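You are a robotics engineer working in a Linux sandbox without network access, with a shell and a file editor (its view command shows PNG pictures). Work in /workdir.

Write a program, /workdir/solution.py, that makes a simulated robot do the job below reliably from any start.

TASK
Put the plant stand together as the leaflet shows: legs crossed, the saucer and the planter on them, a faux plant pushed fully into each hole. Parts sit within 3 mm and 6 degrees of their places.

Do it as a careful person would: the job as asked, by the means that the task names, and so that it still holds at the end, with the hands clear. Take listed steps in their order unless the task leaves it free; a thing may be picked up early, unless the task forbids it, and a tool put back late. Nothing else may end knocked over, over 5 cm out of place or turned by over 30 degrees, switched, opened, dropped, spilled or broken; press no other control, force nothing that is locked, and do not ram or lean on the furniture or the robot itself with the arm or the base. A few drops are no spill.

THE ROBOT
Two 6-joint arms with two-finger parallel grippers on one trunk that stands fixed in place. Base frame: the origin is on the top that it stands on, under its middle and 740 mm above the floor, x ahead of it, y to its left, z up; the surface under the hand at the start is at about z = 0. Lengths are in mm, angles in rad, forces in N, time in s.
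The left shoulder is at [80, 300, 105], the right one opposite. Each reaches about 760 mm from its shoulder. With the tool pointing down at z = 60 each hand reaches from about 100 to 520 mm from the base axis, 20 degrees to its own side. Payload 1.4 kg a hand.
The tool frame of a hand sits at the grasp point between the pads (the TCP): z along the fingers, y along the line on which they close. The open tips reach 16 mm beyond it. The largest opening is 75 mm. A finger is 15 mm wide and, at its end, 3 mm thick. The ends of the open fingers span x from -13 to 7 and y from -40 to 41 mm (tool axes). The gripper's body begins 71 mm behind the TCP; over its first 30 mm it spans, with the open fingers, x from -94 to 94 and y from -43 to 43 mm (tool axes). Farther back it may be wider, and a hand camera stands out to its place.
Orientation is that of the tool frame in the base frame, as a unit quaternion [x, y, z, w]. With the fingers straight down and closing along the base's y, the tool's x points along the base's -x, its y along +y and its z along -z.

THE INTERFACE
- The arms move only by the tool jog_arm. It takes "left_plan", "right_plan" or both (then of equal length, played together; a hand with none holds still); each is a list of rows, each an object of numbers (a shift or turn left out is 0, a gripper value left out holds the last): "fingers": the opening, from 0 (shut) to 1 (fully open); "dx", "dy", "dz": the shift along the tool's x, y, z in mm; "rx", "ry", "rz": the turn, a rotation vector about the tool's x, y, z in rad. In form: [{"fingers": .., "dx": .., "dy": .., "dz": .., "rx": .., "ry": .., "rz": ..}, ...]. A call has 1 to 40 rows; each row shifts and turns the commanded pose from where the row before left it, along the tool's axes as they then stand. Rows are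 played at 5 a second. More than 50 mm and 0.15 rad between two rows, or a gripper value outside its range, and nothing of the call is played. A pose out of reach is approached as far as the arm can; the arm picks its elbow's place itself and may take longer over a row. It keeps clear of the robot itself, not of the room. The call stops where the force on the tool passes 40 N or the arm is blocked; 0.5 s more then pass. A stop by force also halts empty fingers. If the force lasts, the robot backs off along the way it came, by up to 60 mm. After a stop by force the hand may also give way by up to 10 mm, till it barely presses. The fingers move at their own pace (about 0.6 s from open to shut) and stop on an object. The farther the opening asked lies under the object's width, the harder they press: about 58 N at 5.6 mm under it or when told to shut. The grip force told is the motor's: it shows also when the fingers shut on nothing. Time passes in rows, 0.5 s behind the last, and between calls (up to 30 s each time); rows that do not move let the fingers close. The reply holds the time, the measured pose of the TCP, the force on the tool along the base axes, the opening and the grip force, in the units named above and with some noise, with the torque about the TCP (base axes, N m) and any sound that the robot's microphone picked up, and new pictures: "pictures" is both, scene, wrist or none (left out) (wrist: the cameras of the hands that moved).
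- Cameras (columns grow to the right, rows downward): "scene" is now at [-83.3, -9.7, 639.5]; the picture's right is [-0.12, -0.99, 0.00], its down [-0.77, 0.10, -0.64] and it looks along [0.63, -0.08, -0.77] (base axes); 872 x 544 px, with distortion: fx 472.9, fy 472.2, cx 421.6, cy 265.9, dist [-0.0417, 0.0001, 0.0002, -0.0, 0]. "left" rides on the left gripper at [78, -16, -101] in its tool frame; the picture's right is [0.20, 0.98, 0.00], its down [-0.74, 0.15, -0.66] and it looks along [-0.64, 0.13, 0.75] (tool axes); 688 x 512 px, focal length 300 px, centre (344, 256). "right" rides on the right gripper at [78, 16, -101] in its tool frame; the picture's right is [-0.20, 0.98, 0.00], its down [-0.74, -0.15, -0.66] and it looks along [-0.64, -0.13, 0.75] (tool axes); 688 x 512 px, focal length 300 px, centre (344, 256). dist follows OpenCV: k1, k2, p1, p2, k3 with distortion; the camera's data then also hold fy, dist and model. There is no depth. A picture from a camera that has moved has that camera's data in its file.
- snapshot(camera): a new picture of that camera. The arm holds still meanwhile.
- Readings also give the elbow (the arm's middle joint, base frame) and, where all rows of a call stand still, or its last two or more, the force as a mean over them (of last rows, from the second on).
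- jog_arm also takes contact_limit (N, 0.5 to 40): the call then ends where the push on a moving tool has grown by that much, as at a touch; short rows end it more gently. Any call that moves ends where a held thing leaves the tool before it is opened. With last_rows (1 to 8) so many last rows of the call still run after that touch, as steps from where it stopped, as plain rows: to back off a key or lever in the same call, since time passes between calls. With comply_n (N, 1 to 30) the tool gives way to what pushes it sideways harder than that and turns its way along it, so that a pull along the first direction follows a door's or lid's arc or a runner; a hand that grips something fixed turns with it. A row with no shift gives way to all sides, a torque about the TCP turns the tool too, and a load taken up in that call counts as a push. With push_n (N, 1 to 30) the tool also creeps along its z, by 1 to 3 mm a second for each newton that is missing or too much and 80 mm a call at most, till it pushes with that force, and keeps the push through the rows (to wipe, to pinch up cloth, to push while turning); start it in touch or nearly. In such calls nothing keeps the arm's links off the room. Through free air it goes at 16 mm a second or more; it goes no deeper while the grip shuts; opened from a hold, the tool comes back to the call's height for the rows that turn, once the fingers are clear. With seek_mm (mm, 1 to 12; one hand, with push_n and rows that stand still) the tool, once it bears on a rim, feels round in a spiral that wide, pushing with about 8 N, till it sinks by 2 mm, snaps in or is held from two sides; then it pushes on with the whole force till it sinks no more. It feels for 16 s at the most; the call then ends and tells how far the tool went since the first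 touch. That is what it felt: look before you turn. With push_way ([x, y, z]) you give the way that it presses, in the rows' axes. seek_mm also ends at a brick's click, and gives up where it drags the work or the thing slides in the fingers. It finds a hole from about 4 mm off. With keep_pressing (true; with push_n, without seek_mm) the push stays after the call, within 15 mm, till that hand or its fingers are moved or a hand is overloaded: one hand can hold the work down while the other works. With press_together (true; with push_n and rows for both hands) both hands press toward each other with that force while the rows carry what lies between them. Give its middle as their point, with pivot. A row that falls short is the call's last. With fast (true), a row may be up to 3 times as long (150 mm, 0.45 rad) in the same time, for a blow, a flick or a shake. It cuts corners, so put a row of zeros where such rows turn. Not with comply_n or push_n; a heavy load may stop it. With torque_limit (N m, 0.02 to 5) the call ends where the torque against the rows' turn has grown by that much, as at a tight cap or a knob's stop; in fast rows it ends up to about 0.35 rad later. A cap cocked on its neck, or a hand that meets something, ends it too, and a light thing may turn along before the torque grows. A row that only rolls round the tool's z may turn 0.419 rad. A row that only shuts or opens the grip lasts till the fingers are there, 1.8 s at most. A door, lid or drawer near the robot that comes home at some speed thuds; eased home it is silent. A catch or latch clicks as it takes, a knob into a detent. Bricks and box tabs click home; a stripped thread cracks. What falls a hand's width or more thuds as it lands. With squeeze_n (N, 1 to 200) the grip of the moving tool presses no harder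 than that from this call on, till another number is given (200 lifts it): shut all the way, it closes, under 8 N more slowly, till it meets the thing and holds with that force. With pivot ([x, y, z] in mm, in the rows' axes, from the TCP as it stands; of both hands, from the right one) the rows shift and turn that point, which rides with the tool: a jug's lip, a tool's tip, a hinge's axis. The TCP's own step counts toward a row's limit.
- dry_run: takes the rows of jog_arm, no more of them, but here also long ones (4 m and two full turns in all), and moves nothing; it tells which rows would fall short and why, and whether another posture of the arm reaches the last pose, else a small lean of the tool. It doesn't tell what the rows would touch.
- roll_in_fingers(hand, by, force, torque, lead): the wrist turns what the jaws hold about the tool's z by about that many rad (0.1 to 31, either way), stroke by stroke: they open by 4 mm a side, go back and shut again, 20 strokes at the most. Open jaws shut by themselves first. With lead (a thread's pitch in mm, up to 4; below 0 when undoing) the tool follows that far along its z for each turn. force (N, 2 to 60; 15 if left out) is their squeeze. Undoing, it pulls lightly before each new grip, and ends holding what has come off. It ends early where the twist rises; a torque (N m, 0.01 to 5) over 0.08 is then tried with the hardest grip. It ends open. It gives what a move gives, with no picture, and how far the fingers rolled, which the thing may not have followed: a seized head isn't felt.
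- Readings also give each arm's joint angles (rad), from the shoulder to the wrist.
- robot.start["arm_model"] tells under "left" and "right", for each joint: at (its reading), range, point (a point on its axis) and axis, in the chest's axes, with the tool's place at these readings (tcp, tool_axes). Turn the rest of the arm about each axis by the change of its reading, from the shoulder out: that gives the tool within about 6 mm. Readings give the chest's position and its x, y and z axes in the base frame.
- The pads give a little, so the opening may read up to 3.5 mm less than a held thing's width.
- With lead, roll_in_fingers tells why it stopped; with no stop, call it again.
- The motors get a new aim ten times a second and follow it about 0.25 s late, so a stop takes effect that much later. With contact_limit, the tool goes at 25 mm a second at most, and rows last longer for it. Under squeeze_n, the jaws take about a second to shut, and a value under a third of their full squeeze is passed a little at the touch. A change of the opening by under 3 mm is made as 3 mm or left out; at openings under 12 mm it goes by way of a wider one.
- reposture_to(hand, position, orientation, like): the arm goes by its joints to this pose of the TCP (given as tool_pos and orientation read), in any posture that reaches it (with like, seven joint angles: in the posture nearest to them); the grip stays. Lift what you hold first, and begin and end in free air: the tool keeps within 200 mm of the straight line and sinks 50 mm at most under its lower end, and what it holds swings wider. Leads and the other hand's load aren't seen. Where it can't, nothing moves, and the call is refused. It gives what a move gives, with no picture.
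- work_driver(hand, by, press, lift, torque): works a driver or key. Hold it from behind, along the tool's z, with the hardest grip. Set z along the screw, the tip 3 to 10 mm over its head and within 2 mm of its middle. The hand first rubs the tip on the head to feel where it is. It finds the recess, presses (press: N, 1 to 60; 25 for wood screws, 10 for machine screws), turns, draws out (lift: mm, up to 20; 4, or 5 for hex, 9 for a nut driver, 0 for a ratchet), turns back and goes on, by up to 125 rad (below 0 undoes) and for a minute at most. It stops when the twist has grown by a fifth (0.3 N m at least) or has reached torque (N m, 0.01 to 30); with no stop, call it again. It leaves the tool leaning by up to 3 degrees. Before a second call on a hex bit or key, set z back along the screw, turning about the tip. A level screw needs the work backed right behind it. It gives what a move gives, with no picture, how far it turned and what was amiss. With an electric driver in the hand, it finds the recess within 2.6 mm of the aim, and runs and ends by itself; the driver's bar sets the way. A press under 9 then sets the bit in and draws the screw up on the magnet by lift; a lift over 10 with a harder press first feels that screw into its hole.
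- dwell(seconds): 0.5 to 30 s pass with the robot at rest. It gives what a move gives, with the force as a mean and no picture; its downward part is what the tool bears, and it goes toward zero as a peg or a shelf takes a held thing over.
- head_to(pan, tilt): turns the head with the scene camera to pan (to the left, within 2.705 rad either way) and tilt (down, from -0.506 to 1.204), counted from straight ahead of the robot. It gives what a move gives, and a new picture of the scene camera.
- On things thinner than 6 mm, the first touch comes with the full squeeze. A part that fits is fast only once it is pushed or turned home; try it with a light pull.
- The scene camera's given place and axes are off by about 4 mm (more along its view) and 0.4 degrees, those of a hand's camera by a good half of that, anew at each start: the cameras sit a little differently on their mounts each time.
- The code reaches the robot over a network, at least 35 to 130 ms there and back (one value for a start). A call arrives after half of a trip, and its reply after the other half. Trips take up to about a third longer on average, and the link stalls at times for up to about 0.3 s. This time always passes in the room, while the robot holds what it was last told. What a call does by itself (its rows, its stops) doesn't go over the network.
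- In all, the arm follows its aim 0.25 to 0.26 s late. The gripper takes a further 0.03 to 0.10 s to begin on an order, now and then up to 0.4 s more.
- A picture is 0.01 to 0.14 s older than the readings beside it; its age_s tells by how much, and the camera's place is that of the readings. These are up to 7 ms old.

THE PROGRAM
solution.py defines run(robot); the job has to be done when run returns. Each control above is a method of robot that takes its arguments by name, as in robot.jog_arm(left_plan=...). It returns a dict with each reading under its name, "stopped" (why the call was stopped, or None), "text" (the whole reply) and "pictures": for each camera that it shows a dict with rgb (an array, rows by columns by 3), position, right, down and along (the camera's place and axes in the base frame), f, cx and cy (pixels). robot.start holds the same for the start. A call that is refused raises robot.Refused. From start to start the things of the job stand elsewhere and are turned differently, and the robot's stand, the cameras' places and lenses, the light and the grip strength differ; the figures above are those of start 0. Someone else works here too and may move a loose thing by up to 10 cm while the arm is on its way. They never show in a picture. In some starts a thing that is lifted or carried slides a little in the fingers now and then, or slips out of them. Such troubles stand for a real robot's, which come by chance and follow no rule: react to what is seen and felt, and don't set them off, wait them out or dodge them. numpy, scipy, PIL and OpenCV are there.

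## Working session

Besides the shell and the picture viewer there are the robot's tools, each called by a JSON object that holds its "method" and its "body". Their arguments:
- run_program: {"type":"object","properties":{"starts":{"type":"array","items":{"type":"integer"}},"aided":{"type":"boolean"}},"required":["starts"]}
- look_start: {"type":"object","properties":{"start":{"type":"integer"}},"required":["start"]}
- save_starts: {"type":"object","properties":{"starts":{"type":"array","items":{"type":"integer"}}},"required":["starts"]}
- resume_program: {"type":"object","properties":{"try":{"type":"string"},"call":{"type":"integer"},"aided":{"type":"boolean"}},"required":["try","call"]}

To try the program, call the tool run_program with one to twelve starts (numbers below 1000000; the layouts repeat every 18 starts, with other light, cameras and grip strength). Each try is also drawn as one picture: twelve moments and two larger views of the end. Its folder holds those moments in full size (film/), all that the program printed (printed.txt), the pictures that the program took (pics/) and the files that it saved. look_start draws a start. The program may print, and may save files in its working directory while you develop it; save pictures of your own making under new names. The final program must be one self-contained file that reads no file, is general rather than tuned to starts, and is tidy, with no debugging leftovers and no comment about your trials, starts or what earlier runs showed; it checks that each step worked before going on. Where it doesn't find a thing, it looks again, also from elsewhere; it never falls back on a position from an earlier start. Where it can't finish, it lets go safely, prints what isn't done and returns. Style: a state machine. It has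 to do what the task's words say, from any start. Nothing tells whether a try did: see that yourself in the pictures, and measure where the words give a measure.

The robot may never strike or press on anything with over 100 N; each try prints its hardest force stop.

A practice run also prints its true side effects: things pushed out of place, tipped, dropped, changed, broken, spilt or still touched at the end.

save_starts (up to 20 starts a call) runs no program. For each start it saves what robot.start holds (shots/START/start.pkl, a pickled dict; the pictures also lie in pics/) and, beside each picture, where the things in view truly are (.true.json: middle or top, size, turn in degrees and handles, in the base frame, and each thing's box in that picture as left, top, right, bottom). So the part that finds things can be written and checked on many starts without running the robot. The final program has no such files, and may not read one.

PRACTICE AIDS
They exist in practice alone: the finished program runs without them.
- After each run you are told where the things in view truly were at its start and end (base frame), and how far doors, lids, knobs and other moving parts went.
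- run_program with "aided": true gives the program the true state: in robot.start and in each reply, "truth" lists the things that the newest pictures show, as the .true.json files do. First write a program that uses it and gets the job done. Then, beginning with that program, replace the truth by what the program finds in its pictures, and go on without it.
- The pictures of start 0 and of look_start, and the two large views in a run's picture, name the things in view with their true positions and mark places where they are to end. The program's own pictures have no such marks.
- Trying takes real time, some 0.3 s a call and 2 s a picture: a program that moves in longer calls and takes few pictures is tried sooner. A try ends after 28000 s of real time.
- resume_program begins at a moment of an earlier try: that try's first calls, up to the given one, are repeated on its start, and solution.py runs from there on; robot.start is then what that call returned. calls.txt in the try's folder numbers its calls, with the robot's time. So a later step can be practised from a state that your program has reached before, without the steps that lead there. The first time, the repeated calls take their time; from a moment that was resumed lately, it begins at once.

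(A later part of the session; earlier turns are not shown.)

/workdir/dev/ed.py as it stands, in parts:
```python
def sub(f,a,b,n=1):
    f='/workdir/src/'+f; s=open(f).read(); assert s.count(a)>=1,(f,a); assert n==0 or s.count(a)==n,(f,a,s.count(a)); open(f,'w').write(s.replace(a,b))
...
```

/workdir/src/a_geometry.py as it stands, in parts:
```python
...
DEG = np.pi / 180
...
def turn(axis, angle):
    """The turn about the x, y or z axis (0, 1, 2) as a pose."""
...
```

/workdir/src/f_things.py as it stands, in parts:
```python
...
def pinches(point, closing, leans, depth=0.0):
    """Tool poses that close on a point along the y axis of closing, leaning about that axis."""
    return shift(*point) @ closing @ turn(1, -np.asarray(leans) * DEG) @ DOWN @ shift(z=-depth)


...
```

```bash
cd /workdir; cat src/f_things.py; cat src/d_arm.py
```

```text
# ---------------------------------------------------------------- things

def pinches(point, closing, leans, depth=0.0):
    """Tool poses that close on a point along the y axis of closing, leaning about that axis."""
    return shift(*point) @ closing @ turn(1, -np.asarray(leans) * DEG) @ DOWN @ shift(z=-depth)


def core(corners):
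    """Points spread over a convex piece, a little under its surface."""
    middle, size = (corners.max(0) + corners.min(0)) / 2, np.ptp(corners, axis=0)
    return middle + (Hull(corners).skin(np.median(size) / 5 + 8) - middle) * np.maximum(1 - 7 / size, 0)


class Kind:
    """What is known of one kind of part, in its own frame, whose z axis is upright when in place.

    solids: the room it takes. shapes: (corners, colour, roughness) of each convex piece as seen.
    holds: (tool poses, width, opening, cost of putting it in place so) for each way to hold it.
    folds: how many turns about z leave it the same. lies: how it may lie, in degrees about x and y.
    waist: the height about which it looks much the same when upside down, if it does.
    entry: how far above its place it has to be lined up. rise: where it is clear of the stand.
    joint: the point that meets the part below. pushes: the forces to seat it with, in turn.
    play: how closely it has to be lined up. close: how near its place it should end, on the level
    and in height in mm, and in degrees.
    """

    def __init__(self, name, solids, shapes, holds, folds, lies, entry, rise, joint=0, pushes=(),
                 squeeze=200, play=0.8, close=(1.6, 2, 3.5), waist=None):
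        self.name, self.solids, self.shapes, self.waist = name, solids, shapes, waist
        self.lies = [turn(0, x * DEG) @ turn(1, y * DEG) for x, y in lies]
        self.entry, self.rise, self.joint = entry, rise, joint * Z
        self.pushes, self.squeeze, self.play, self.close = pushes, squeeze, play, np.array(close)
        self.turns = turn(2, np.arange(folds) * 2 * np.pi / folds)
        self.grasps = np.concatenate([poses for poses, *_ in holds])
        self.widths, self.openings, self.costs = (
            np.concatenate([np.broadcast_to(hold[i], len(hold[0])) for hold in holds]) for i in (1, 2, 3))
        self.releases = np.maximum(self.widths + 12, 22)
        self.by_stem = self.widths == STEM_WIDTH
        self.is_plant = self.by_stem.any()
        self.skin = np.concatenate([solid.skin(7) for solid in solids])
        self.middle, self.size = Z * self.skin[:, 2].max() / 2, np.median(np.ptp(self.skin, axis=0))
        self.colour, self.samples = shapes[0][1], []
        for colour in dict.fromkeys(colour for _, colour, _ in shapes if colour != 'soil'):
            pieces = [corners for corners, own, _ in shapes if own == colour]
            points = np.concatenate([[P.mean(0)] if colour == 'hole' else core(P) for P in pieces])
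            self.samples.append((colour, points, 0.6 if self.samples else 1.0))

    def at(self, T):
        return [(solid, T) for solid in self.solids]

    def rests(self, T):
        """The turns in which the part may be set down for a while, after it lay at T."""
        return np.array([pose(T[:3, :3])] if self is SUCCULENT else self.lies[:1 + (self in (NOTCHED, CROSSING))])

    def ways_out(self, T):
        """The directions from which a hand may come to the part at T: slanting ones too by the stand."""
        outward = apply(T, self.middle) * LEVEL
        slants = (1.5, 0.6, 0.2) if 25 < norm(outward) < 170 else ()
        return [T[:3, 2] if self is PLANTER else Z] + [unit(unit(outward) + slant * Z) for slant in slants]

    def grounded(self, T):
        """T raised or lowered till the part rests on the board or the table."""
        P = apply(T, self.skin)
        return shift(z=(np.where((abs(P[:, :2]) < BOARD).all(1), 0, TABLE) - P[:, 2]).max()) @ T

    def nearest(self, T, other):
        """Of the poses that look like T, the one that is turned most like another."""
        like = T @ self.turns
        return like[np.argmax((like[:, :3, :3] * other[:3, :3]).sum((1, 2)))]


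def leg_frame(name, neck, pushes):
    posts = [box((s * 61.5, s * 77.5), (-8, 8), (0, 125)) for s in (1, -1)]
    bars = [box((s * 8.3, s * 61.5), (-8, 8), (40.3, 65.2)) for s in (1, -1)] + [box((-8.3, 8.3), (-8, 8), neck)]
    bevelled = [np.array([corner - np.sign(corner - post.corners.mean(0)) * (1.5 - 1.35 * axis)
                          for corner in post.corners for axis in np.eye(3)]) for post in posts]
    shapes = [(corners, 'wood', 0.2) for corners in bevelled + [bar.corners for bar in bars]]
    holds = [(pinches((69.5, 0, z), turn(2, k * np.pi / 2), AROUND, depth), 16, 40, 0.3 * (k % 2) + cost)
             for k in range(4) for z, depth, cost in ((108, 3, 0), (108, 13, 2), (17, 13, np.inf))]
    return Kind(name, posts + bars, shapes, holds, folds=2, lies=[(0, 0), (90, 0), (180, 0), (0, 90)],
                entry=25, rise=90, joint=46, pushes=pushes, waist=52.7)


def rim_holds(radius, floor, width, angles):
    """Pinches on a rim, with the fingers' tips just above the floor inside it."""
    return [(turn(2, a * DEG) @ pinches((radius, 0, floor + 2 + 6.5 * np.sin(abs(lean) * DEG)),
                                        turn(2, side * np.pi / 2), [lean], 15.4), width, 22, abs(lean) / 100)
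            for a in angles for side in (1, -1) for lean in range(-20, 51, 10)]


def plant(name, bulk, head, roughness, tilts, holds):
    stalk = [Ring(0, 3, 0, 22), Ring(0, 5.9, 22, 32)]
    shapes = [(circles(head, 36), name, roughness), (circles([(2.4, 0), (3, 1), (3, 22)], 24), 'stem', 0.15),
              (stalk[1].corners, 'stem', 0.3)]
    leans = np.arange(-40, 41, 10)
    by_stem = (pinches((0, 0, 24), shift(), 180 + leans, 12), STEM_WIDTH, 34, abs(leans) / 60)
    to_shift = (pinches((0, 0, 13), shift(), range(90, 181, 15), 12), 6, 22, np.inf)
    return Kind(name, stalk + [Hull(circles(bulk, 16))], shapes, holds + [by_stem, to_shift],
                folds=36, lies=[(angle, 0) for angle in tilts], entry=22, rise=45,
                pushes=(12, 20, 28), squeeze=20, play=1.3, close=(4.5, 2, 8))


def head_holds(height, most, depth, width, opening):
    """Pinches on a plant's head, leaning by less than most degrees."""
    leans = AROUND[abs(AROUND) < most]
    return pinches((0, 0, height), shift(), leans, depth), width, opening, abs(leans) / 60


AROUND = np.arange(-170, 181, 10)
STEM_WIDTH = 9
HOLES = circles([(27.5, 68.7)], 3)
CACTUS_BODY = [(9, 32), (13, 36), (14.9, 42), (14.9, 80), (14.2, 85), (12, 91), (7, 95.7)]

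NOTCHED = leg_frame('notched leg frame', (40.3, 52.5), ())
CROSSING = leg_frame('crossing leg frame', (53, 65.2), (3, 6))
SAUCER = Kind('saucer', [Ring(0, 60, 0, 3.5), Ring(56.7, 60, 0, 16)],
              [(circles([(58, 0), (60, 3), (60, 15.2), (59, 16)], 72), 'gold', 0.2)],
              rim_holds(58.3, 3.5, 4, [0]), folds=72, lies=[(0, 0)], entry=60, rise=75)
PLANTER = Kind('planter', [Ring(0, 54, 0, 68.7), Ring(50.5, 55, 40, 82)],
               [(circles([(52.6, 0), (54.9, 66), (54.9, 81), (54.3, 82)], 72), 'white', 0.3)]
               + [(hole + circles([(6.6, 0)], 24), 'hole', 0.1) for hole in HOLES]
               + [(circles([(50.5, 82)], 72), 'soil', 0.3)],
               rim_holds(52.7, 68.7, 4, range(0, 120, 10)), folds=3, lies=[(0, 0), (90, 0)],
               entry=56, rise=72, waist=41)
CACTUS = plant('cactus', CACTUS_BODY, CACTUS_BODY, 0.5, (90,), [head_holds(z, 140, 8, 29, 48) for z in (60, 78)])
SUCCULENT = plant('succulent', [(6, 31), (21, 36), (17, 46), (10, 54), (4, 57)],
                  [(6, 33), (18.5, 38), (16.8, 46), (9, 54), (4, 56)], 1.8, (0, 70, 100, 125, 150, 170),
                  [head_holds(40, 80, 6, 42, 62)])


class Thing:
    """A part and its pose T: in the world, in the tool frame of the arm that holds it, or None if lost.

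    tries: the arm and the tool pose of each time that a hand went for it.
    """

    def __init__(self, kind, hole=None):
        self.kind, self.hole = kind, hole
        self.T = self.last_rest = None
        self.done, self.match, self.hold = False, 0.0, 0
        self.tries = []


GROUND = [(box((-900, 900), (-1200, 1200), (-300, TABLE)), shift()),
          (box((-150, 150), (-300, 300), (-100, 0)), shift())]


def fixtures(base):
    """The blocks on the board, the leaflet, the wall and the head's pole."""
    leaflet = Hull([(x, y, z) for y in (-30, 520) for x, z in ((164, TABLE), (352, 270), (380, 270), (380, TABLE))])
    board = [box((-101, -75), (-301, -99), (-50, 25)), leaflet]
    board += [box((x - 12, x + 12), (-217, -183), (-50, 11)) for x in (-9.5, 129.5)]
    robot = [box((-500, 1200), (-900, -555), (-100, 900)), Ring(0, 34, -50, 700), Ring(0, 55, -50, 30)]
    return [(solid, shift()) for solid in board] + [(solid, base @ shift(10)) for solid in robot]


# ---------------------------------------------------------------- arms
# Friction gives each joint a dead band. A joint is moved by commanding it past the band's edge
# and is then left with its command in the band's middle. For a small step the command only
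# flicks past the edge, as a joint that is dragged breaks loose with a jump.

FRICTION = np.array([0.65, 1.15, 1.1, 1.3, 1.15, 0.85]) * DEG
STIFFNESS = np.array([80e3, 80e3, 80e3, 10e3, 10e3, 10e3])
SUBSETS = (np.arange(1, 64)[:, None] >> np.arange(6)) & 1
OPENING, EMPTY = 75.0, 1.2


class Trouble(Exception):
    """A step that didn't work out."""


class Arm:
    """One arm: its readings, its command and what is known of its joints' dead bands."""

    def __init__(self, hand, base, reply):
        self.hand = hand
        self.model = Calibration(hand, base)
        self.bias, self.band = np.zeros(6), FRICTION.copy()
        self.sent = None
        self.adrift = True
        self.held = None
        self.take(reply)

    def take(self, reply):
        value = lambda key: reply[f'{self.hand}_{key}']
        T = from_quaternion(value('orientation'), value('tool_pos'))
        self.read = inverse_kinematics(inv(arm_root(self.hand)) @ T)
        self.width = value('width')
        if self.sent is None:
            self.sent = self.read.copy()

    @property
    def q(self):
        return self.model.posture(self.read, self.sent)

    @property
    def T(self):
        return self.model.tool(self.q)

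    def jacobian(self, point):
        frames = self.model.frames(self.q)
        axes = np.array([F[:3, axis] for F, axis in zip(frames, AXES)])
        return np.c_[axes, np.cross(axes, [apply(frames[6], point) - F[:3, 3] for F in frames[:6]])].T

    def swung(self, q, point, rise):
        """A posture with its shoulder turned so far that a point of the tool rises by so much."""
        Q = q + np.outer(np.linspace(0.4, -0.4, 17), np.eye(6)[1])
        heights = apply(self.model.tool(Q), [point])[:, 0, 2]
        return np.r_[q[0], np.interp(heights[8] + rise, heights, Q[:, 1]), q[2:]]

    def drag(self, path, pace):
        """Commands that drag the joints along a path of postures, and the way each goes last."""
        commands, way, last = [self.sent], np.zeros(6), self.q
        for q in path:
            way = np.where(abs(q - last) > 0.15 * DEG, np.sign(q - last), way)
            lead = self.bias + 0.85 * way * self.band
            commands += [last + lead, q + lead] if norm(q - last) > 0.1 else [q + lead]
            last = q
        return rows_through([*commands, commands[-1], commands[-1], last + self.bias], pace), way

    def best_step(self, goal, point, allowed):
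        """The joint step toward a goal that does best, given that each moved joint scatters."""
        local = pose(None, point)
        J, error = self.jacobian(point) / allowed[:, None], gap(self.T @ local, goal @ local) / allowed
        K = J * SUBSETS[:, None]
        KT = np.swapaxes(K, 1, 2)
        steps = np.linalg.solve(KT @ K + np.eye(6) / (3 * DEG)**2, KT @ error[:, None])[..., 0]
        scatter = np.minimum(0.06 * DEG + 0.25 * abs(steps), 0.2 * DEG) * SUBSETS
        return steps[np.argmin(norm(error - steps @ J.T)**2 + scatter**2 @ norm(J.T)**2)]

    def flick(self, step):
        """Commands that move the joints by a small step, and the share of it that each passes on."""
        small = abs(step) < 0.35 * DEG
        share = np.where(small, 0.35, 0.85)
        middle = self.q + self.bias + step
        peak = self.q + self.bias + np.sign(step) * self.band + step / share
        rows = [peak, middle] if small.all() else [peak] + [np.where(small, middle, peak)] * 2 + [middle]
        return rows_through([self.sent, *rows], 45), share

    def learn(self, way, shortfall):
        """Shift the dead bands' edges by what the joints fell short in the way they went."""
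        shortfall = np.clip(shortfall, -0.6 * DEG, 0.6 * DEG) * abs(way)
        self.bias = np.clip(self.bias + 0.25 * way * shortfall, -3 * DEG, 3 * DEG)
        self.band = np.clip(self.band + 0.3 * shortfall, 0.5 * FRICTION, 2 * FRICTION)


def rows_through(commands, pace):
    """Joint commands filled in, so that the tool goes about pace mm a row at the most."""
    commands, rows = np.clip(commands, LOW, HIGH), []
    for a, b in zip(commands, commands[1:]):
        T = chain(np.linspace(a, b, 9))[6]
        moves = np.array([gap(A, B) for A, B in zip(T, T[1:])])
        count = 8 * max(norm(moves[:, 3:]).max(), 320 * norm(moves[:, :3]).max()) / pace
        rows += list(np.linspace(a, b, int(count) + 2)[1:])
    return rows


class Rig:
    """Both arms and the three cameras, in the board's frame."""

    def __init__(self, robot, base, reply):
        self.robot, self.base, self.reply = robot, base, reply
        self.arms = [Arm(hand, base, reply) for hand in SIDE]

    def take(self, reply):
        self.reply = reply
        for arm in self.arms:
            arm.take(reply)

    def play(self, arm, commands, rest=0, first=(), **options):
        """Send an arm a list of joint commands, then some rows of rest."""
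        T = chain(np.array([arm.sent, *commands]))[6]
        steps = [gap(np.eye(4), step).tolist() for step in inv(T[:-1]) @ T[1:]]
        plan = [dict(zip(('rx', 'ry', 'rz', 'dx', 'dy', 'dz'), step)) for step in steps]
        plan += [{} for _ in range(rest)]
        plan[0].update(first)
        for k in range(0, len(plan), 40):
            self.take(self.robot.jog_arm(**{f'{arm.hand}_plan': plan[k:k + 40]}, **options))
            if self.reply['stopped'] or 'out of reach' in self.reply['text']:
                arm.sent, arm.adrift = arm.read.copy(), True
                raise Trouble(f'the {arm.hand} arm was stopped: {self.reply["stopped"] or "out of reach"}')
        arm.sent = [arm.sent, *commands][-1]

    def anchor(self, arm):
        """Give the arm its own pose as an absolute command, so that the command is known."""
        arm.sent = np.clip(arm.read, LOW + 0.01, HIGH - 0.01)
        T = arm_root(arm.hand) @ chain(arm.sent)[6]
        v = rotvec(T[:3, :3])
        quaternion = np.r_[unit(v) * np.sin(norm(v) / 2), np.cos(norm(v) / 2)]
        self.take(self.robot.reposture_to(hand=arm.hand, position=T[:3, 3].tolist(),
                                          orientation=quaternion.tolist()))
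        arm.adrift = False

    def follow(self, arm, path, pace, free=True):
        """Move along a path of postures. free: nothing is touched, so the arm can learn from it."""
        rows, way = arm.drag(path, pace)
        self.play(arm, rows)
        if free:
            arm.learn(way, (path[-1] - arm.q) * way)

    def swing(self, arm, point, rise, free=True):
        """Raise or lower a point of the tool by the shoulder alone: friction keeps the rest as it is."""
        self.follow(arm, [arm.swung(arm.q, point, rise)], 6, free)

    def bear(self, arm, posture, point, force):
        """Strain the joints from a posture so far that a point of the tool exerts a force."""
        torque = force @ arm.jacobian(point)[3:]
        self.play(arm, rows_through([arm.sent, posture + arm.bias + torque / STIFFNESS], 10), 1)

    def press(self, arm, point, force):
        """Press down with a point of the tool, and slacken again."""
        for share in (0.5, 1, 1, 0):
            self.bear(arm, arm.q, point, -force * share * Z)

    def shove(self, arm, point, offset):
        """Shift a point of the tool against friction, pushing a little harder each time, and slacken again."""
        posture, goal, force = arm.q, apply(arm.T, point) + offset, 0.7 * unit(offset)
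        for _ in range(16):
            left = (goal - apply(arm.T, point)) * LEVEL
            if left @ offset < 0:
                break
            force = force + 0.25 * unit(left)
            self.bear(arm, posture, point, force)
        self.bear(arm, arm.q, point, 0 * force)

    def settle(self, arm, goal, point=np.zeros(3), allowed=spread(1, 1), tries=8):
        """Step till a point of the tool is as near its goal as allowed. Returns the error."""
        local = pose(None, point)
        for left in range(tries, -1, -1):
            error = gap(arm.T @ local, goal @ local)
            if not left or max(norm((error / allowed).reshape(2, 3))) < 1:
                return error
            before, step = arm.q, arm.best_step(goal, point, allowed)
            rows, share = arm.flick(step)
            self.play(arm, rows)
            arm.learn(np.sign(step), (step - (arm.q - before)) * np.sign(step) / share)

    def grip(self, arm, width, force=200):
        self.play(arm, [], 8, {'fingers': float(np.clip(width / OPENING, 0, 1))}, squeeze_n=force)
```

```bash
cd /workdir; cat src/k_plans.py; cat dev/r6.py; cat dev/build.sh
```

```text
# ---------------------------------------------------------------- plans

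HOVER = 55.0
SAUCER_HEIGHT, PLANTER_HEIGHT, STEM_LENGTH = 65.6, 69.5, 22.0
PASSING, PARKING = 4.0, 9.0
TOLERANCE = np.array([3.0, 3.0, 5.5])


class Planner(Looker):
    """Works out where the parts belong, and with which hand and hold they can get there."""

    def places(self):
        """Each thing's place, given where those under it have come to be."""
        notched, crossing, saucer, planter, *plants = self.things
        joint = lambda thing, planned: apply(thing.T, thing.kind.joint)[:2] if thing.done else planned
        axes = turn(2, wrap(heading(notched.T) + np.pi / 2, np.pi) if notched.done else 0)
        first = joint(notched, np.zeros(2))
        middle = (first + joint(crossing, first)) / 2
        between = middle + 0.3 * (joint(saucer, middle) - middle).clip(-1.5, 1.5)
        places = {notched: turn(2, np.pi / 2), crossing: shift(*first) @ axes,
                  saucer: shift(*middle, SAUCER_HEIGHT) @ axes, planter: shift(*between, PLANTER_HEIGHT) @ axes}
        pot = PLANTER.nearest(planter.T, axes) if planter.done else places[planter]
        places.update({plant: pot @ shift(*HOLES[plant.hole] - STEM_LENGTH * Z) for plant in plants})
        return places

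    def offset(self, thing):
        """The way from a thing's middle to that of its place."""
        return apply(self.places()[thing] - self.where(thing), thing.kind.middle)

    def misfit(self, thing):
        """How far a thing is from its place: on the level and in height in mm, and in degrees."""
        kind, T, offset = thing.kind, self.where(thing), self.offset(thing)
        error = gap(kind.nearest(self.places()[thing], T), T)[:3]
        return np.array([norm(offset[:2]), abs(offset[2]), norm(error[:2] if len(kind.turns) > 3 else error) / DEG])

    def engaged(self, thing):
        """Whether a thing has gone in where it belongs, even if not all the way."""
        return (self.misfit(thing) < [7, 8 if thing.kind is PLANTER else 17, 12]).all()

    def judge(self):
        """Tell which parts are in place, from the bottom up. One that bears another is left as it is."""
        for k, thing in enumerate(self.things):
            covered = k < 3 and self.engaged(self.things[k + 1])
            if k == 0:
                fits = covered or (self.misfit(thing) < [30, 4, 15]).all() and tilt(thing.T) < 4 * DEG
            else:
                slack = min(1 + 0.4 * thing.done + 0.15 * len(thing.tries[1:]), 1.7)
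                limit = np.maximum(slack * thing.kind.close, thing.done * TOLERANCE)
                fits = self.engaged(thing) and (covered or (self.misfit(thing) < limit).all())
            thing.done = fits and not self.holder(thing) and self.due(thing)

    def due(self, thing):
        """Whether all that a thing rests on is in place."""
        return all(part.done for part in self.things[:min(self.things.index(thing), 4)])

    def costs(self, arm, kind, T, grasps, openings, rise, bodies, spare=1.0):
        """The cost of each grasp, in each of the part's like turns, with the part at T.

        The hand has to come and go straight, by the vector rise, with room to spare. What can't be done costs infinity.
        """
        tools = T @ kind.turns @ grasps[:, None]
        costs = np.where(tools[..., 2, 2] < 0.3, 0, np.inf)
        for share, opening in product((0, 1, 0.5, 0.2), np.unique(openings)):
            live = np.isfinite(costs) & (openings == opening)[:, None]
            poses, skin = shift(*share * rise) @ tools[live], hand_skin(arm.hand, opening)
            Q = arm.model.solve(poses, 3)
            cost, good = np.full(len(Q), np.inf), joint_room(Q) > 0.035 + 0.025 * spare
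            good[good] = (poses[good, 2] @ np.c_[skin, np.ones(len(skin))].T).min(1) > TABLE
            room, own = (self.clearance(arm, Q[good], each, opening) for each in (bodies, kind.at(T)))
            cramp = np.exp(-joint_room(Q[good]) / 0.1) + 2 * np.exp(-room / 4) + np.exp(-own / 2)
            cramp += 3 * ramp(own, 12, 6) * (share == 1)
            cost[good] = np.where((room > 2 * spare) & (own > 3 * spare - 2), cramp, np.inf)
            costs[live] = np.maximum(costs[live], cost)
        return costs

    def picks(self, thing, T, layout=(), spare=1.0, way=Z):
        """For each arm the costs of taking a thing at T, coming by a way. What was tried before costs more."""
        kind, costs = thing.kind, {}
        for arm in self.arms:
            bodies = self.obstacles(arm, (thing, self.other(arm)), layout)
            costs[arm] = self.costs(arm, kind, T, kind.grasps, kind.openings, HOVER * spare * way, bodies, spare)
        for arm, tool in thing.tries:
            apart = (T @ kind.turns @ kind.grasps[:, None] - tool) * [2, 2, 2, 0.02]
            costs[arm] += 3 * np.exp(-(apart**2).sum((2, 3)) / 2)
        return costs

    def puts(self, thing, T, layout=()):
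        """For each arm the cost of setting a thing down at T with each grasp."""
        kind, costs = thing.kind, {}
        for arm in self.arms:
            bodies = self.obstacles(arm, (thing, self.other(arm)), layout)
            costs[arm] = self.costs(arm, kind, T, kind.grasps, kind.releases, kind.rise * Z, bodies).min(1) + kind.costs
        return costs

    def best_pick(self, kind, T, picks, puts):
        """The cheapest way to begin: (cost, arm, grasp number, turn number).

        A part goes to its place directly, by way of the other hand, or is first set down elsewhere.
        """
        upward = lambda T: (T @ kind.turns @ kind.grasps[:, None])[..., 2, :]
        rests = np.concatenate([upward(kind.grounded(R)) for R in kind.rests(T)], 1)
        too_low = rests[..., 3] + (rests[..., :3] @ hand_skin('left', 20)[::3].T).min(2) < 0.7
        awkward = 3 * (kind.by_stem | np.isinf(kind.costs)) + (20 * (1 + rests[..., 2])**2 + 20 * too_low).min(1)
        parked, options = PARKING + 3 * (1 + upward(T)[..., 2]) + awkward[:, None], []
        for arm in self.arms:
            passed = np.where(kind.by_stem, PASSING + kind.costs + puts[self.other(arm)].min(), np.inf)
            total = picks[arm] + np.minimum(np.minimum(puts[arm], passed)[:, None], parked)
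            options.append((total.min(), arm, *np.unravel_index(total.argmin(), total.shape)))
        return min(options, key=lambda option: option[0])

    def fetching(self, thing):
        """How best to fetch a thing, if need be with less room: (cost, way, hover, arm, grasp number, turn number)."""
        kind, due, options = thing.kind, self.due(thing), [(np.inf,)]
        puts = self.puts(thing, self.places()[thing]) if due else dict.fromkeys(self.arms, np.inf + kind.costs)
        for spare, (k, way) in product((1, 0.65, 0.35), enumerate(kind.ways_out(thing.T))):
            poses = shift(*np.outer(way, (0, 15, 30, 45))) @ thing.T
            gaps = distance(self.parts([thing]), apply(poses, kind.skin)).min(1)
            extra = 4 * (1 - spare) + 0.3 * k + 5 * (gaps.min() < min(gaps[0], 0) - 1)
            if min(option[0] for option in options) > extra + (PASSING if due else PARKING) + 2:
                cost, *choice = self.best_pick(kind, thing.T, self.picks(thing, thing.T, (), spare, way), puts)
                options.append((cost + extra, way, HOVER * spare, *choice))
        return min(options, key=lambda option: option[0])

    def agenda(self):
        """The things that may be taken next, the likeliest first.

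        These are: what is in the stand's way, what is due, and what lies close to that.
        """
        todo = [thing for thing in self.things if not thing.done]
        due = [thing for thing in todo if self.due(thing)]
        later = [thing for thing in todo if thing not in due and len(thing.tries) < 5]
        yield from (thing for thing in later if self.in_the_way(thing))
        loose = [thing for thing in due if thing.kind is SUCCULENT and not self.engaged(thing)]
        if len(loose) == 2:
            first = self.share_holes(loose)
            due.sort(key=lambda thing: thing is not first)
        yield from (thing for thing in due if len(thing.tries) < 14)
        for thing in later:
            if distance(due[0].kind.at(due[0].T), apply(thing.T, thing.kind.skin), 100.0).min() < 90:
                yield thing

    def vacant(self, thing):
        """Whether no loose thing lies in a thing's place."""
        loose = self.parts([other for other in self.things if other.done or other is thing or self.engaged(other)])
        return distance(loose, apply(self.places()[thing], thing.kind.skin)).min() > 3

    def share_holes(self, pair):
        """Give the succulents their holes and their order so that the first is not in the second's way."""
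        picks = {thing: self.picks(thing, thing.T, spare=0.7) for thing in pair}
        holes, options = {thing.hole: self.places()[thing] for thing in pair}, []
        for a, b in permutations(holes):
            puts = self.puts(pair[0], holes[a]), self.puts(pair[1], holes[b], {pair[0]: holes[a]})
            for order in permutations(pair):
                costs = [self.best_pick(SUCCULENT, thing.T, picks[thing], put)[0] for thing, put in zip(order, puts)]
                cost = costs[0] + min(costs[1], 30)
                options.append((cost, order, (a, b)))
        _, order, numbers = min(options, key=lambda option: option[0])
        for thing, number in zip(order, numbers):
            thing.hole = number
        return order[0]

    def outlook(self, thing, T, puts):
        """The cost of bringing a thing from T to its place once all before it are in theirs."""
        layout = self.ahead(thing)
        others = [body for other in layout for body in other.kind.at(layout[other])]
        if distance(others, apply(T, thing.kind.skin)).min() < 8:
            return np.inf
        return self.best_pick(thing.kind, T, self.picks(thing, T, layout), puts)[0]

    def ahead(self, thing):
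        """The places of the things that go in before a thing."""
        places = self.places()
        return {other: places[other] for other in self.things[:self.things.index(thing)]}

    def in_the_way(self, thing):
        """Whether a loose thing near the stand's place has to be moved before the stand grows."""
        if self.engaged(thing) or norm(apply(thing.T, thing.kind.skin)[:, :2]).min() > 130:
            return False
        layout = self.ahead(thing)
        return self.outlook(thing, thing.T, self.puts(thing, self.places()[thing], layout)) > PARKING

    def aim(self, arm, goal, rise, spare, steady=False):
        """The cost and the tool pose for setting an arm's load down at a goal. steady: the hand is to turn little."""
        thing, kind = arm.held, arm.held.kind
        bodies = self.obstacles(arm, (self.other(arm),))
        costs = self.costs(arm, kind, goal, inv(thing.T)[None], kind.releases[[thing.hold]], rise * Z, bodies, spare)[0]
        tools = goal @ kind.turns @ inv(thing.T)
        costs += np.nan_to_num(norm((arm.model.solve(tools) - arm.q) * EFFORT)) / 600
        if steady:
            angles = np.array([norm(gap(arm.T, tool)[:3]) for tool in tools])
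            costs += np.where(angles < 35 * DEG, 6 * angles, np.inf)
        return costs.min(), tools[costs.argmin()]

    def free_spots(self, thing, rests):
        """Yield poses at which a thing could rest, each with a cost: roomy ones first, the board's cheapest."""
        kind = thing.kind
        taken = (self.fixtures + self.parts([thing]) + self.parts([thing], self.ahead(thing))
                 + [(PLINTH, arm.model.root) for arm in self.arms])
        for k in range(4000):
            T = shift(*self.random.uniform([-250, -380], [200, 380])) @ turn(2, self.random.uniform(-np.pi, np.pi))
            T = kind.grounded(T @ rests[k % len(rests)] @ shift(*-kind.middle))
            P = apply(T, kind.skin)
            inside = (BOARD - abs(P[:, :2])).min(1)
            cost = 0 if inside.min() > 10 else 1.5 if inside.max() < -10 else 3
            if ((not cost or k % 3 == 0 and (cost < 3 or k > 1500)) and norm(P[:, :2]).min() > 110
                    and distance(taken, P, 30.0).min() > (28 if k < 1500 else 15)):
                yield T, cost

    def parking(self, arm):
        """A tool pose that sets the held thing down on a free spot from which it goes on well."""
        thing, kind, options = arm.held, arm.held.kind, []
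        puts = self.puts(thing, self.places()[thing], self.ahead(thing))
        for rests in (kind.rests(thing.last_rest), kind.lies[:1 + (kind is SUCCULENT)]):
            for T, extra in islice(self.free_spots(thing, rests), 250):
                cost, tool = self.aim(arm, T, HOVER, 0.3)
                if np.isfinite(cost):
                    options.append((extra + cost + min(self.outlook(thing, T, puts), 30), tool))
                if len(options) > 70 or len(options) > 8 and min(cost for cost, _ in options) < PASSING:
                    break
            if options:
                return min(options, key=lambda option: option[0])[1]
        return thing.last_rest @ inv(thing.T)

    def meeting(self, giver):
        """A posture in which to hold a plant out to the other hand, with that hand's grasp and turn, if any."""
        thing, kind, taker = giver.held, giver.held.kind, self.other(giver)
        puts = self.puts(thing, self.places()[thing])[taker]
        holds = np.flatnonzero(np.isfinite(puts))
        uniform = lambda *limits: self.random.uniform(*limits, 3000)
        T = (self.base @ shift(uniform(160, 420), uniform(-200, 200), uniform(110, 280))
             @ turn(2, SIDE[taker.hand] * uniform(0.6, 2.5)) @ turn(1, uniform(0.4, 1.5))
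             @ turn(2, uniform(-np.pi, np.pi)))
        Q = giver.model.solve(T @ inv(thing.T), 3)
        cost = norm((Q - giver.q) * EFFORT) / 600 + T[:, 2, 3] / 150 + 3 * np.exp(-joint_room(Q) / 0.2)
        order = np.argsort(cost)[:150]
        away = giver.model.solve(T[order] @ shift(z=-HOVER) @ inv(thing.T), 3)
        order = order[np.minimum(joint_room(Q[order]), joint_room(away)) > 0.1]
        order = order[self.room(giver, Q[order], self.obstacles(giver, (taker,))) > MARGIN + 8]
        best = (np.inf,)
        for k in order[:40] if len(holds) else ():
            bodies = self.obstacles(taker, (thing, giver)) + arm_bodies(giver, Q[k])
            total = self.costs(taker, kind, T[k], kind.grasps[holds], kind.openings[holds], HOVER * Z, bodies)
            total += puts[holds, None] + cost[k]
            if total.min() < best[0]:
                hold, spin = np.unravel_index(total.argmin(), total.shape)
                best = total.min(), Q[k], holds[hold], spin
        return best[1:]
from lib import *
for d in sorted(glob.glob('/workdir/runs/02[678]_start*')):
    L=open(d+'/log.txt').read().split('\n')
    for i,l in enumerate(L):
        if l.startswith('release') and l.split()[3] in sys.argv[1:] and L[i+1].strip().startswith('look'):
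            n=int(L[i+1].split()[0][4:]); k={'sauc':2,'plan':3}[l.split()[3]]; kind=[0,0,SAUCER,PLANTER][k]
            try: a,b,c=[pickle.load(open(f'{d}/look{j:03d}.pkl','rb')) for j in (n-1,n,n+1)]
            except OSError: continue
            hand=l.split()[4]; tool=a['tools'][hand=='r']; T0=b['things'][k][1]; T1=c['things'][k][1]
            tips=apply(tool,[[x,y,15.4] for x in(-6,6.6) for y in (-2,2,-11,11)])
            floor=T0[2,3]+(3.5 if k==2 else 68.7)
            name=list(KINDS)[k]; t=lambda r,nm:[np.array(u['centre'][:2]) for u in r['truth'] if u['name']==nm]
            mv=[(t(b,nm)[0]-t(a,nm)[0]) if t(a,nm) and t(b,nm) else '' for nm in (name,'crossing leg frame')]
            posts=NOTCHED.at(b['things'][0][1])+CROSSING.at(b['things'][1][1])
            print(d[-11:],l.split()[3],hand,l.split()[5],f'az{np.arctan2(tool[1,3],tool[0,3])/DEG:.0f} tip{tips[:,2].min()-floor:.1f} posts{distance(posts,apply(tool,hand_skin("left",22))).min():.1f} lean{np.arccos(-tool[2,2])/DEG:.0f} y_z{tool[2,1]:.2f}',*mv)
#!/bin/bash
cd /workdir/src; for f in [a-x]_*.py; do python3 -c "import sys; print(open('$f').read().rstrip()+'\n\n')"; done > /workdir/solution.py; cat ${1:-z_run.py} >> /workdir/solution.py
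```

```bash
cd /workdir/dev; export OMP_NUM_THREADS=1 OPENBLAS_NUM_THREADS=1; python r6.py sauc 2>&1 | tail -50
```

```text
026_start36 sauc l w5.3 az-146 tip2.5 posts10.7 lean18 y_z0.05 [0. 0.] [-1.  0.]
026_start37 sauc l w6.0 az60 tip2.4 posts8.2 lean10 y_z-0.03 [0. 0.] [0. 0.]
026_start38 sauc l w5.9 az-152 tip1.5 posts8.2 lean10 y_z0.01 [0. 0.] [0. 0.]
026_start39 sauc l w5.8 az-144 tip1.6 posts9.2 lean22 y_z0.05 [0. 0.] [0. 0.]
026_start40 sauc l w5.7 az-148 tip2.2 posts9.4 lean20 y_z0.04 [0. 0.] [0. 0.]
026_start41 sauc l w5.9 az154 tip1.4 posts7.9 lean11 y_z-0.03 [0. 0.] [0. 0.]
026_start42 sauc l w5.9 az62 tip1.4 posts9.3 lean19 y_z-0.02 [0. 1.] [0. 0.]
026_start43 sauc r w5.6 az-56 tip4.1 posts10.3 lean20 y_z0.01 [ 0. -1.] [0. 0.]
026_start44 sauc l w5.8 az-148 tip3.8 posts10.9 lean20 y_z0.02 [0. 0.] [0. 0.]
026_start45 sauc r w5.7 az-58 tip2.8 posts10.5 lean17 y_z0.04 [0. 0.] [0. 0.]
027_start40 sauc l w5.7 az-145 tip1.7 posts9.3 lean20 y_z0.04 [0. 0.] [0. 0.]
027_start46 sauc l w5.5 az-149 tip2.1 posts9.3 lean19 y_z0.04 [0. 0.] [0. 0.]
027_start47 sauc r w5.9 az146 tip1.3 posts8.6 lean20 y_z-0.06 [0. 0.] [0. 0.]
027_start48 sauc l w5.5 az-146 tip3.1 posts9.7 lean21 y_z0.02 [0. 0.] [0. 0.]
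027_start49 sauc l w5.6 az-153 tip2.0 posts9.0 lean10 y_z0.05 [3. 2.] [2. 0.]
027_start50 sauc l w6.2 az-152 tip2.9 posts8.7 lean9 y_z0.01 [0. 0.] [0. 0.]
027_start51 sauc l w5.8 az-144 tip1.4 posts9.5 lean22 y_z0.06 [0. 0.] [0. 0.]
027_start52 sauc l w5.6 az59 tip1.4 posts8.8 lean20 y_z-0.05 [0. 0.] [0. 0.]
027_start53 sauc l w6.0 az-155 tip4.1 posts8.6 lean9 y_z0.02 [0. 0.] [0. 0.]
027_start54 sauc l w5.7 az-144 tip3.4 posts9.1 lean20 y_z0.04 [0. 0.] [0. 0.]
028_start47 sauc r w5.5 az146 tip2.9 posts9.3 lean21 y_z-0.05 [0. 0.] [0. 0.]
028_start48 sauc l w5.8 az151 tip2.8 posts8.6 lean10 y_z-0.04 [0. 0.] [0. 0.]
028_start50 sauc l w5.9 az-144 tip2.8 posts8.9 lean20 y_z0.03 [-1.  0.] [0. 0.]
028_start52 sauc l w5.9 az-147 tip1.2 posts8.9 lean20 y_z0.03 [0. 0.] [0. 0.]
028_start55 sauc l w5.5 az62 tip2.0 posts8.2 lean11 y_z-0.06 [-2. -6.] [-2. -3.]
028_start55 sauc l w5.7 az54 tip2.4 posts9.1 lean21 y_z-0.03 [0. 0.] [0. 0.]
028_start56 sauc l w6.0 az-152 tip1.6 posts8.5 lean10 y_z0.05 [0. 0.] [0. 0.]
028_start57 sauc l w5.8 az-149 tip1.9 posts9.5 lean20 y_z0.03 [0. 0.] [0. 1.]
028_start58 sauc l w5.5 az-150 tip2.8 posts10.6 lean19 y_z0.02 [0. 0.] [0. 0.]
```

```bash
cd /workdir/dev; export OMP_NUM_THREADS=1 OPENBLAS_NUM_THREADS=1; python r6.py plan 2>&1 | tail -50; cat brief.py; cat logrun.py
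```

```text
026_start36 plan l w3.8 az-139 tip1.8 posts25.0 lean29 y_z0.01 [0. 0.] [0. 0.]
026_start36 plan r w3.4 az-50 tip2.3 posts25.0 lean30 y_z0.01 [-1.  0.] [0. 0.]
026_start37 plan l w3.6 az-146 tip3.8 posts24.1 lean18 y_z-0.00 [0. 1.] [0. 0.]
026_start38 plan l w3.9 az-138 tip1.5 posts24.7 lean30 y_z0.01 [0. 0.] [0. 0.]
026_start39 plan l w3.6 az-137 tip1.4 posts22.4 lean30 y_z0.02 [1. 1.] [0. 0.]
026_start39 plan l w4.0 az40 tip0.9 posts21.9 lean29 y_z-0.02 [0. 0.] [0. 0.]
026_start40 plan l w3.8 az57 tip2.0 posts25.0 lean29 y_z0.01 [0. 0.] [0. 0.]
026_start41 plan l w3.9 az-133 tip1.8 posts24.0 lean20 y_z0.01 [-1.  1.] [0. 0.]
026_start41 plan l w3.9 az40 tip0.5 posts22.1 lean29 y_z-0.02 [0. 0.] [0. 0.]
026_start42 plan l w3.6 az50 tip2.1 posts25.0 lean29 y_z-0.01 [0. 0.] [0. 0.]
026_start42 plan l w4.0 az40 tip0.3 posts21.2 lean30 y_z-0.02 [0. 0.] [0. 0.]
026_start43 plan l w4.0 az51 tip2.3 posts25.0 lean39 y_z0.03 [0. 0.] [0. 0.]
026_start43 plan r w3.6 az139 tip2.7 posts25.0 lean21 y_z-0.01 [0. 0.] [0. 0.]
026_start44 plan l w4.0 az-145 tip1.3 posts24.8 lean21 y_z-0.01 [0. 0.] [0. 0.]
026_start45 plan r w3.8 az138 tip2.4 posts25.0 lean30 y_z0.02 [0. 0.] [0. 0.]
027_start40 plan l w3.8 az57 tip2.1 posts24.3 lean29 y_z0.01 [0. 0.] [0. 0.]
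027_start46 plan l w3.1 az-138 tip9.1 posts25.0 lean30 y_z0.03 [0. 1.] [0. 0.]
027_start47 plan l w3.6 az-139 tip2.1 posts24.3 lean30 y_z0.01 [0. 0.] [0. 0.]
027_start48 plan l w3.8 az-136 tip2.8 posts25.0 lean19 y_z0.00 [0. 0.] [0. 0.]
027_start49 plan l w3.8 az-143 tip1.5 posts24.4 lean20 y_z0.00 [0. 0.] [0. 0.]
027_start50 plan l w3.9 az-117 tip1.1 posts17.4 lean30 y_z0.00 [0. 0.] [0. 0.]
027_start51 plan l w3.9 az-137 tip2.3 posts24.8 lean30 y_z0.00 [0. 0.] [0. 0.]
027_start52 plan l w4.0 az-146 tip0.7 posts24.4 lean20 y_z-0.01 [0. 0.] [0. 0.]
027_start53 plan l w3.9 az75 tip2.0 posts15.6 lean19 y_z-0.00 [0. 0.] [0. 0.]
027_start54 plan l w3.8 az-138 tip2.2 posts24.6 lean30 y_z0.00 [0. 0.] [0. 0.]
028_start47 plan l w3.8 az-137 tip1.9 posts25.0 lean29 y_z0.00 [0. 1.] [0. 0.]
028_start48 plan l w3.8 az-137 tip0.1 posts25.0 lean19 y_z-0.01 [0. 0.] [0. 0.]
028_start50 plan l w3.9 az62 tip2.2 posts22.8 lean27 y_z-0.02 [0. 0.] [0. 0.]
028_start52 plan l w4.0 az-144 tip0.7 posts24.4 lean19 y_z-0.00 [-1.  1.] [0. 0.]
028_start55 plan l w4.0 az-144 tip2.0 posts25.0 lean20 y_z-0.01 [0. 0.] [0. 0.]
028_start56 plan l w3.8 az-137 tip1.3 posts23.6 lean30 y_z0.02 [0. 1.] [0. 0.]
028_start57 plan l w3.6 az-139 tip2.5 posts24.1 lean29 y_z0.01 [0. 0.] [0. 0.]
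028_start58 plan l w3.9 az48 tip1.7 posts25.0 lean30 y_z-0.00 [0. 0.] [0. 0.]
import sys,glob,re
for d in sorted(glob.glob(f'/workdir/runs/{sys.argv[1]}_start*'),key=lambda d:int(d.split('start')[1])):
    if len(sys.argv)>2 and d.split('start')[1] not in sys.argv[2:]: continue
    try: L=open(d+'/log.txt').read().split('\n')
    except OSError: print(d,'no log'); continue
    out=[]
    for l in L:
        w=l.split()
        if not w: continue
        if w[0] in('take_hold',): out.append(f'{w[3]}:{w[4]}')
        elif w[0] in('park','offer','back_off','survey','finish'): out.append(w[0]+(w[2][4:] if w[0] in('survey','finish') else ''))
        elif w[0]=='DROP': out.append('DROP'+l[l.index('['):].replace(' ',''  ).replace('.','.')[:0]+' '+' '.join(l[l.index('['):].split()))
        elif w[0]=='TROUBLE': out.append('!'+l[l.index('(')+2:-2][:70]) if 'dropped' not in l else 0
        elif w[0]=='located' and len(out): out.append('{'+' '.join(w[1:])+'}')
        elif w[0] in('END','Traceback'): out.append(' '.join(w[:2]))
    print(d.split('/')[-1],' '.join(out),'\n')
import pickle,time,traceback
np.set_printoptions(precision=1,suppress=True,linewidth=170)
SOLIDS=[s for _,s in LIMBS]+[s for s,_ in hand_bodies('left',10)]
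def pack(v): return dict(camera=v.camera,rgb=v.rgb,T=v.T,f=v.f,c=v.c,k=v.k,doubt=v.doubt,robot=[(SOLIDS.index(s),T) for s,T in v.robot])
KINDS={'notched leg frame':(NOTCHED,62.5),'crossing leg frame':(CROSSING,62.5),'gilt saucer':(SAUCER,8),'white planter':(PLANTER,41),'faux cactus':(CACTUS,49),'faux succulent':(SUCCULENT,28.5)}
HALF={k:h for k,h in KINDS.values()}
OUT=open('log.txt','w')
def say(*a): print(*a,file=OUT,flush=True)
class Spy:
    def __init__(s,r): s.r=r; s.start=r.start; s.Refused=r.Refused; s.truth={}; s.mat=None; s.clock=0; s.n=0
    def __getattr__(s,name):
        def call(**k):
            r=getattr(s.r,name)(**k); s.n+=1; s.clock=r.get('clock',s.clock)
            if r.get('stopped') or 'out of reach' in r['text'] or 'sound' in r['text'].lower() or 'heard' in r['text'].lower(): say('   REPLY',s.n,[l for l in r['text'].split('\n') if not l.startswith(('left_','right_','chest','head'))])
            T=r.get('truth')
            if T and r.get('pictures'):
                T=T['things'] if isinstance(T,dict) else T
                for t in T:
                    if 'board' in t['name']: s.mat=np.r_[t['centre'][:2],6]
                s.truth=(s.truth if name=='snapshot' and s.prev=='pic' else [])+[t for t in T if t['name'] in KINDS]
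            s.prev='pic' if r.get('pictures') and name!='snapshot' else ''
            return r
        return call
class Logged(Builder):
    count=0
    def true(s,t):
        if s.robot.mat is None or t.T is None: return ''
        c=apply(s.where(t),[0,0,HALF[t.kind]]); c2=[u for u in s.robot.truth if KINDS[u['name']][0] is t.kind]
        if not c2: return ''
        u=min(c2,key=lambda u:norm(u['centre']-s.robot.mat-c)); d=c-(u['centre']-s.robot.mat)
        return f" err{d} yaw{wrap(heading(s.where(t))-(u['yaw']+90*(t.kind is PLANTER))*DEG,2*np.pi/len(t.kind.turns))/DEG*(len(t.kind.turns)<4):.0f} t{u['tilt']}"
    def update(s,views,needed=()):
        rec=dict(views=[pack(v) for v in views],things=[(t.kind.name,None if t.T is None else s.where(t),t.done,s.holder(t) and s.holder(t).hand,t in needed) for t in s.things],tools=[a.T for a in s.arms],blues=s.blues,base=s.base,truth=s.robot.truth,mat=s.robot.mat)
        pickle.dump(rec,open(f'look{s.count:03d}.pkl','wb')); s.count+=1
        super().update(views,needed)
        say(f'  look{s.count-1} call{s.robot.n}',''.join(v.camera[0]+('' if v.doubt[3]<2 else '?') for v in views),' '.join('--' if t.T is None else f'{t.match*100:.0f}' for t in s.things),
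            ' | '.join(f'{t.kind.name[:4]} {apply(s.where(t),[0,0,HALF[t.kind]])} t{tilt(s.where(t))/DEG:.1f}{s.true(t)}' for t in needed if t.T is not None))
    def locate(s,views):
        pickle.dump(dict(views=[pack(v) for v in views],blues=s.blues,base=s.base),open(f'search{s.count:03d}.pkl','wb'))
        lost=s.lost(); super().locate(views)
        say('  located',' | '.join(f'{t.kind.name[:4]} '+('--' if t.T is None else f'{apply(t.T,[0,0,HALF[t.kind]])} t{tilt(t.T)/DEG:.0f}') for t in lost))
    def settle(s,arm,goal,point=np.zeros(3),allowed=spread(1,1),tries=8):
        n=s.robot.n; e0=gap(arm.T@shift(*point),goal@shift(*point))/spread(1,1); e=super().settle(arm,goal,point,allowed,tries)
        say('  settle',e0,s.robot.n-n,e/spread(1,1)); return e
    def press(s,arm,point,force):
        T=arm.T@shift(*point); super().press(arm,point,force); say('  press',force,gap(T,arm.T@shift(*point))/spread(1,1))
    def bear(s,arm,posture,point,force):
        super().bear(arm,posture,point,force); s.trace.append((norm(force),apply(arm.T,point)))
    trace=[]
    def shove(s,arm,point,offset):
        s.trace=[]; p=apply(arm.T,point); T=arm.T; super().shove(arm,point,offset)
        say('  shove',offset[:2],f'lean{np.arccos(-T[2,2])/DEG:.0f}',' '.join(f'{f:.1f}:{(q-p)@unit(offset):.1f}' for f,q in s.trace),apply(arm.T,point)-p,gap(T,arm.T)[:3]/DEG)
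    def inspect(s):
        super().inspect()
        if s.thing.kind.is_plant or s.thing.kind is PLANTER:
            tr={u['name']:np.array(u['centre'][:2]) for u in s.robot.truth} if s.robot.truth else {}
            n=list(KINDS)[:4]
            say('  offset',s.offset(s.things[3])[:2],*(('true',(tr[n[0]]+tr[n[1]])/2-tr[n[3]],'saucer',(tr[n[0]]+tr[n[1]])/2-tr[n[2]]) if all(k in tr for k in n) else ()))
def traced(name):
    def state(s):
        t=s.thing
        say(f'{name} {s.robot.clock:.0f}s call{s.robot.n}',*((t.kind.name[:4],s.arm.hand[0],f'w{s.arm.width}',s.misfit(t) if t.T is not None and name in('lower','seat','back_off','release','choose','align') and not s.lost() else '') if t else ()))
        try: return getattr(Builder,name)(s)
        except Exception as e: say('  TROUBLE',repr(e)); raise
    state.__name__=name; return state
for name in 'start learn survey choose approach take_hold decide offer park carry align lower seat centre back_off release recover finish'.split(): setattr(Logged,name,traced(name))
def run(robot):
    b=Logged(Spy(robot))
    try: b.run()
    except Exception: traceback.print_exc(); say(traceback.format_exc())
    say('END',b.robot.clock,[(t.kind.name[:4],b.misfit(t)) for t in b.things] if not b.lost() else '')
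```

```bash
cd /workdir; cp -r src src_v4; cd dev; export OMP_NUM_THREADS=1 OPENBLAS_NUM_THREADS=1; cat > e1.py <<'EOF'
from ed import *
sub('f_things.py','''def rim_holds(radius, floor, width, angles):
    """Pinches on a rim, with the fingers' tips just above the floor inside it."""
    return [(turn(2, a * DEG) @ pinches((radius, 0, floor + 2 + 6.5 * np.sin(abs(lean) * DEG)),''',
'''def rim_holds(radius, tips, width, angles):
    """Pinches on a rim, with the fingers' tips at a height that is just clear of the floor inside it."""
    return [(turn(2, a * DEG) @ pinches((radius, 0, tips + 6.5 * np.sin(abs(lean) * DEG)),''')
sub('f_things.py','rim_holds(58.3, 3.5, 4, [0])','rim_holds(58.3, 6.8, 4, [0])')
sub('f_things.py','rim_holds(52.7, 68.7, 4, range','rim_holds(52.7, 70.7, 4, range')
sub('f_things.py','''    entry: how far above its place it has to be lined up. rise: where it is clear of the stand.
''','''    entry: how far above its place it has to be lined up. catch: the last height at which it may be held up.
    rise: where it is clear of the stand.
''')
sub('f_things.py','''squeeze=200, play=0.8, close=(1.6, 2, 3.5), waist=None):''','''squeeze=200, play=0.8, close=(1.6, 2, 3.5), waist=None, catch=None):''')
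sub('f_things.py','''self.entry, self.rise, self.joint = entry, rise, joint * Z''','''self.entry, self.catch, self.rise, self.joint = entry, catch or entry, rise, joint * Z''')
sub('f_things.py','''pushes=pushes, waist=52.7)''','''pushes=pushes, waist=52.7, catch=12.4 if pushes else None)''')
EOF
cat ed.py; python e1.py; grep -n "def glide" -A14 ../src/g_paths.py; grep -n "lower\|seat\|back_off\|press" ../runs/028_start47/log.txt | head -40
```

```text
def sub(f,a,b,n=1):
    f='/workdir/src/'+f; s=open(f).read(); assert s.count(a)>=1,(f,a); assert n==0 or s.count(a)==n,(f,a,s.count(a)); open(f,'w').write(s.replace(a,b))
def between(f,a,b,new):
    f='/workdir/src/'+f; s=open(f).read(); i=s.index(a); j=s.index(b,i) if b else len(s); open(f,'w').write(s[:i]+new+s[j:])
131:    def glide(self, arm, goal, pace=12, free=True):
132-        """Move the tool straight to a pose."""
133-        Q = arm.model.solve(line(arm.T, goal))
134-        if joint_room(Q).min() < -0.03:
135-            raise Trouble(f'the {arm.hand} arm cannot go straight there')
136-        self.follow(arm, Q.clip(LOW, HIGH), pace, free)
137-
138-    def skim(self, arm, goal):
139-        """Carry a thing low over the table toward a tool pose at the stand, as far as that way is free."""
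140-        load = apply(arm.held.T, arm.held.kind.skin)
141-        poses = line(arm.T, raised(goal, apply(arm.T, load)[:, 2].min() - apply(goal, load)[:, 2].min()))
142-        Q = arm.model.solve(poses)
143-        free = (joint_room(Q) > 0.1) & (norm(apply(poses, load)[..., :2]).min(1) > 105)
144-        free[free] = self.room(arm, Q[free], self.obstacles(arm)) > MARGIN
145-        if free[:3].all():
19:lower 180s call68 cros r w15.4 [ 0.4 34.5  1.9]
20:seat 186s call70 cros r w15.4 [ 8.6 11.2  2.6]
22:  press 6 [-0.1  0.2  0.   0.6 -0.1 -0.6]
71:lower 426s call185 notc r w15.0 [ 1.4 35.7  5.6]
72:seat 431s call187 notc r w15.0 [1.5 2.4 1.4]
74:back_off 432s call189 notc r w15.0 [1.6 1.4 1. ]
79:lower 441s call197 notc r w15.0 [0.3 4.9 0.7]
80:seat 444s call198 notc r w15.0 [0.9 0.5 0.6]
101:lower 530s call252 cros l w15.4 [ 1.1 36.8  2.6]
102:seat 536s call254 cros l w15.4 [1.  0.1 0.5]
103:  press 3 [ 0.1  0.   0.1  0.7  0.9 -0. ]
124:lower 626s call303 sauc r w5.5 [ 3.  76.1 10. ]
125:seat 634s call305 sauc r w5.5 [0.9 0.9 0.9]
147:lower 709s call346 plan l w3.8 [ 7.7 69.4  9.4]
148:seat 716s call348 plan l w3.8 [0.5 0.1 0.5]
172:lower 789s call384 succ l w42.0 [ 2.9 31.4  2.7]
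173:seat 795s call386 succ l w42.0 [0.6 0.1 0.5]
174:  press 12 [ 0.1 -0.  -0.1 -0.3  0.   0.2]
218:lower 983s call479 succ l w42.0 [ 2.4 30.2  2.3]
219:seat 989s call481 succ l w42.0 [2.2 0.2 0.8]
220:  press 12 [ 0.1 -0.   0.2  0.4  0.5 -0.2]
263:lower 1165s call575 cact l w27.7 [ 2.9 33.3  2.4]
264:seat 1171s call577 cact l w27.7 [1.3 0.2 0.3]
265:  press 12 [-0.  -0.   0.2  1.1  1.3 -0.2]
```

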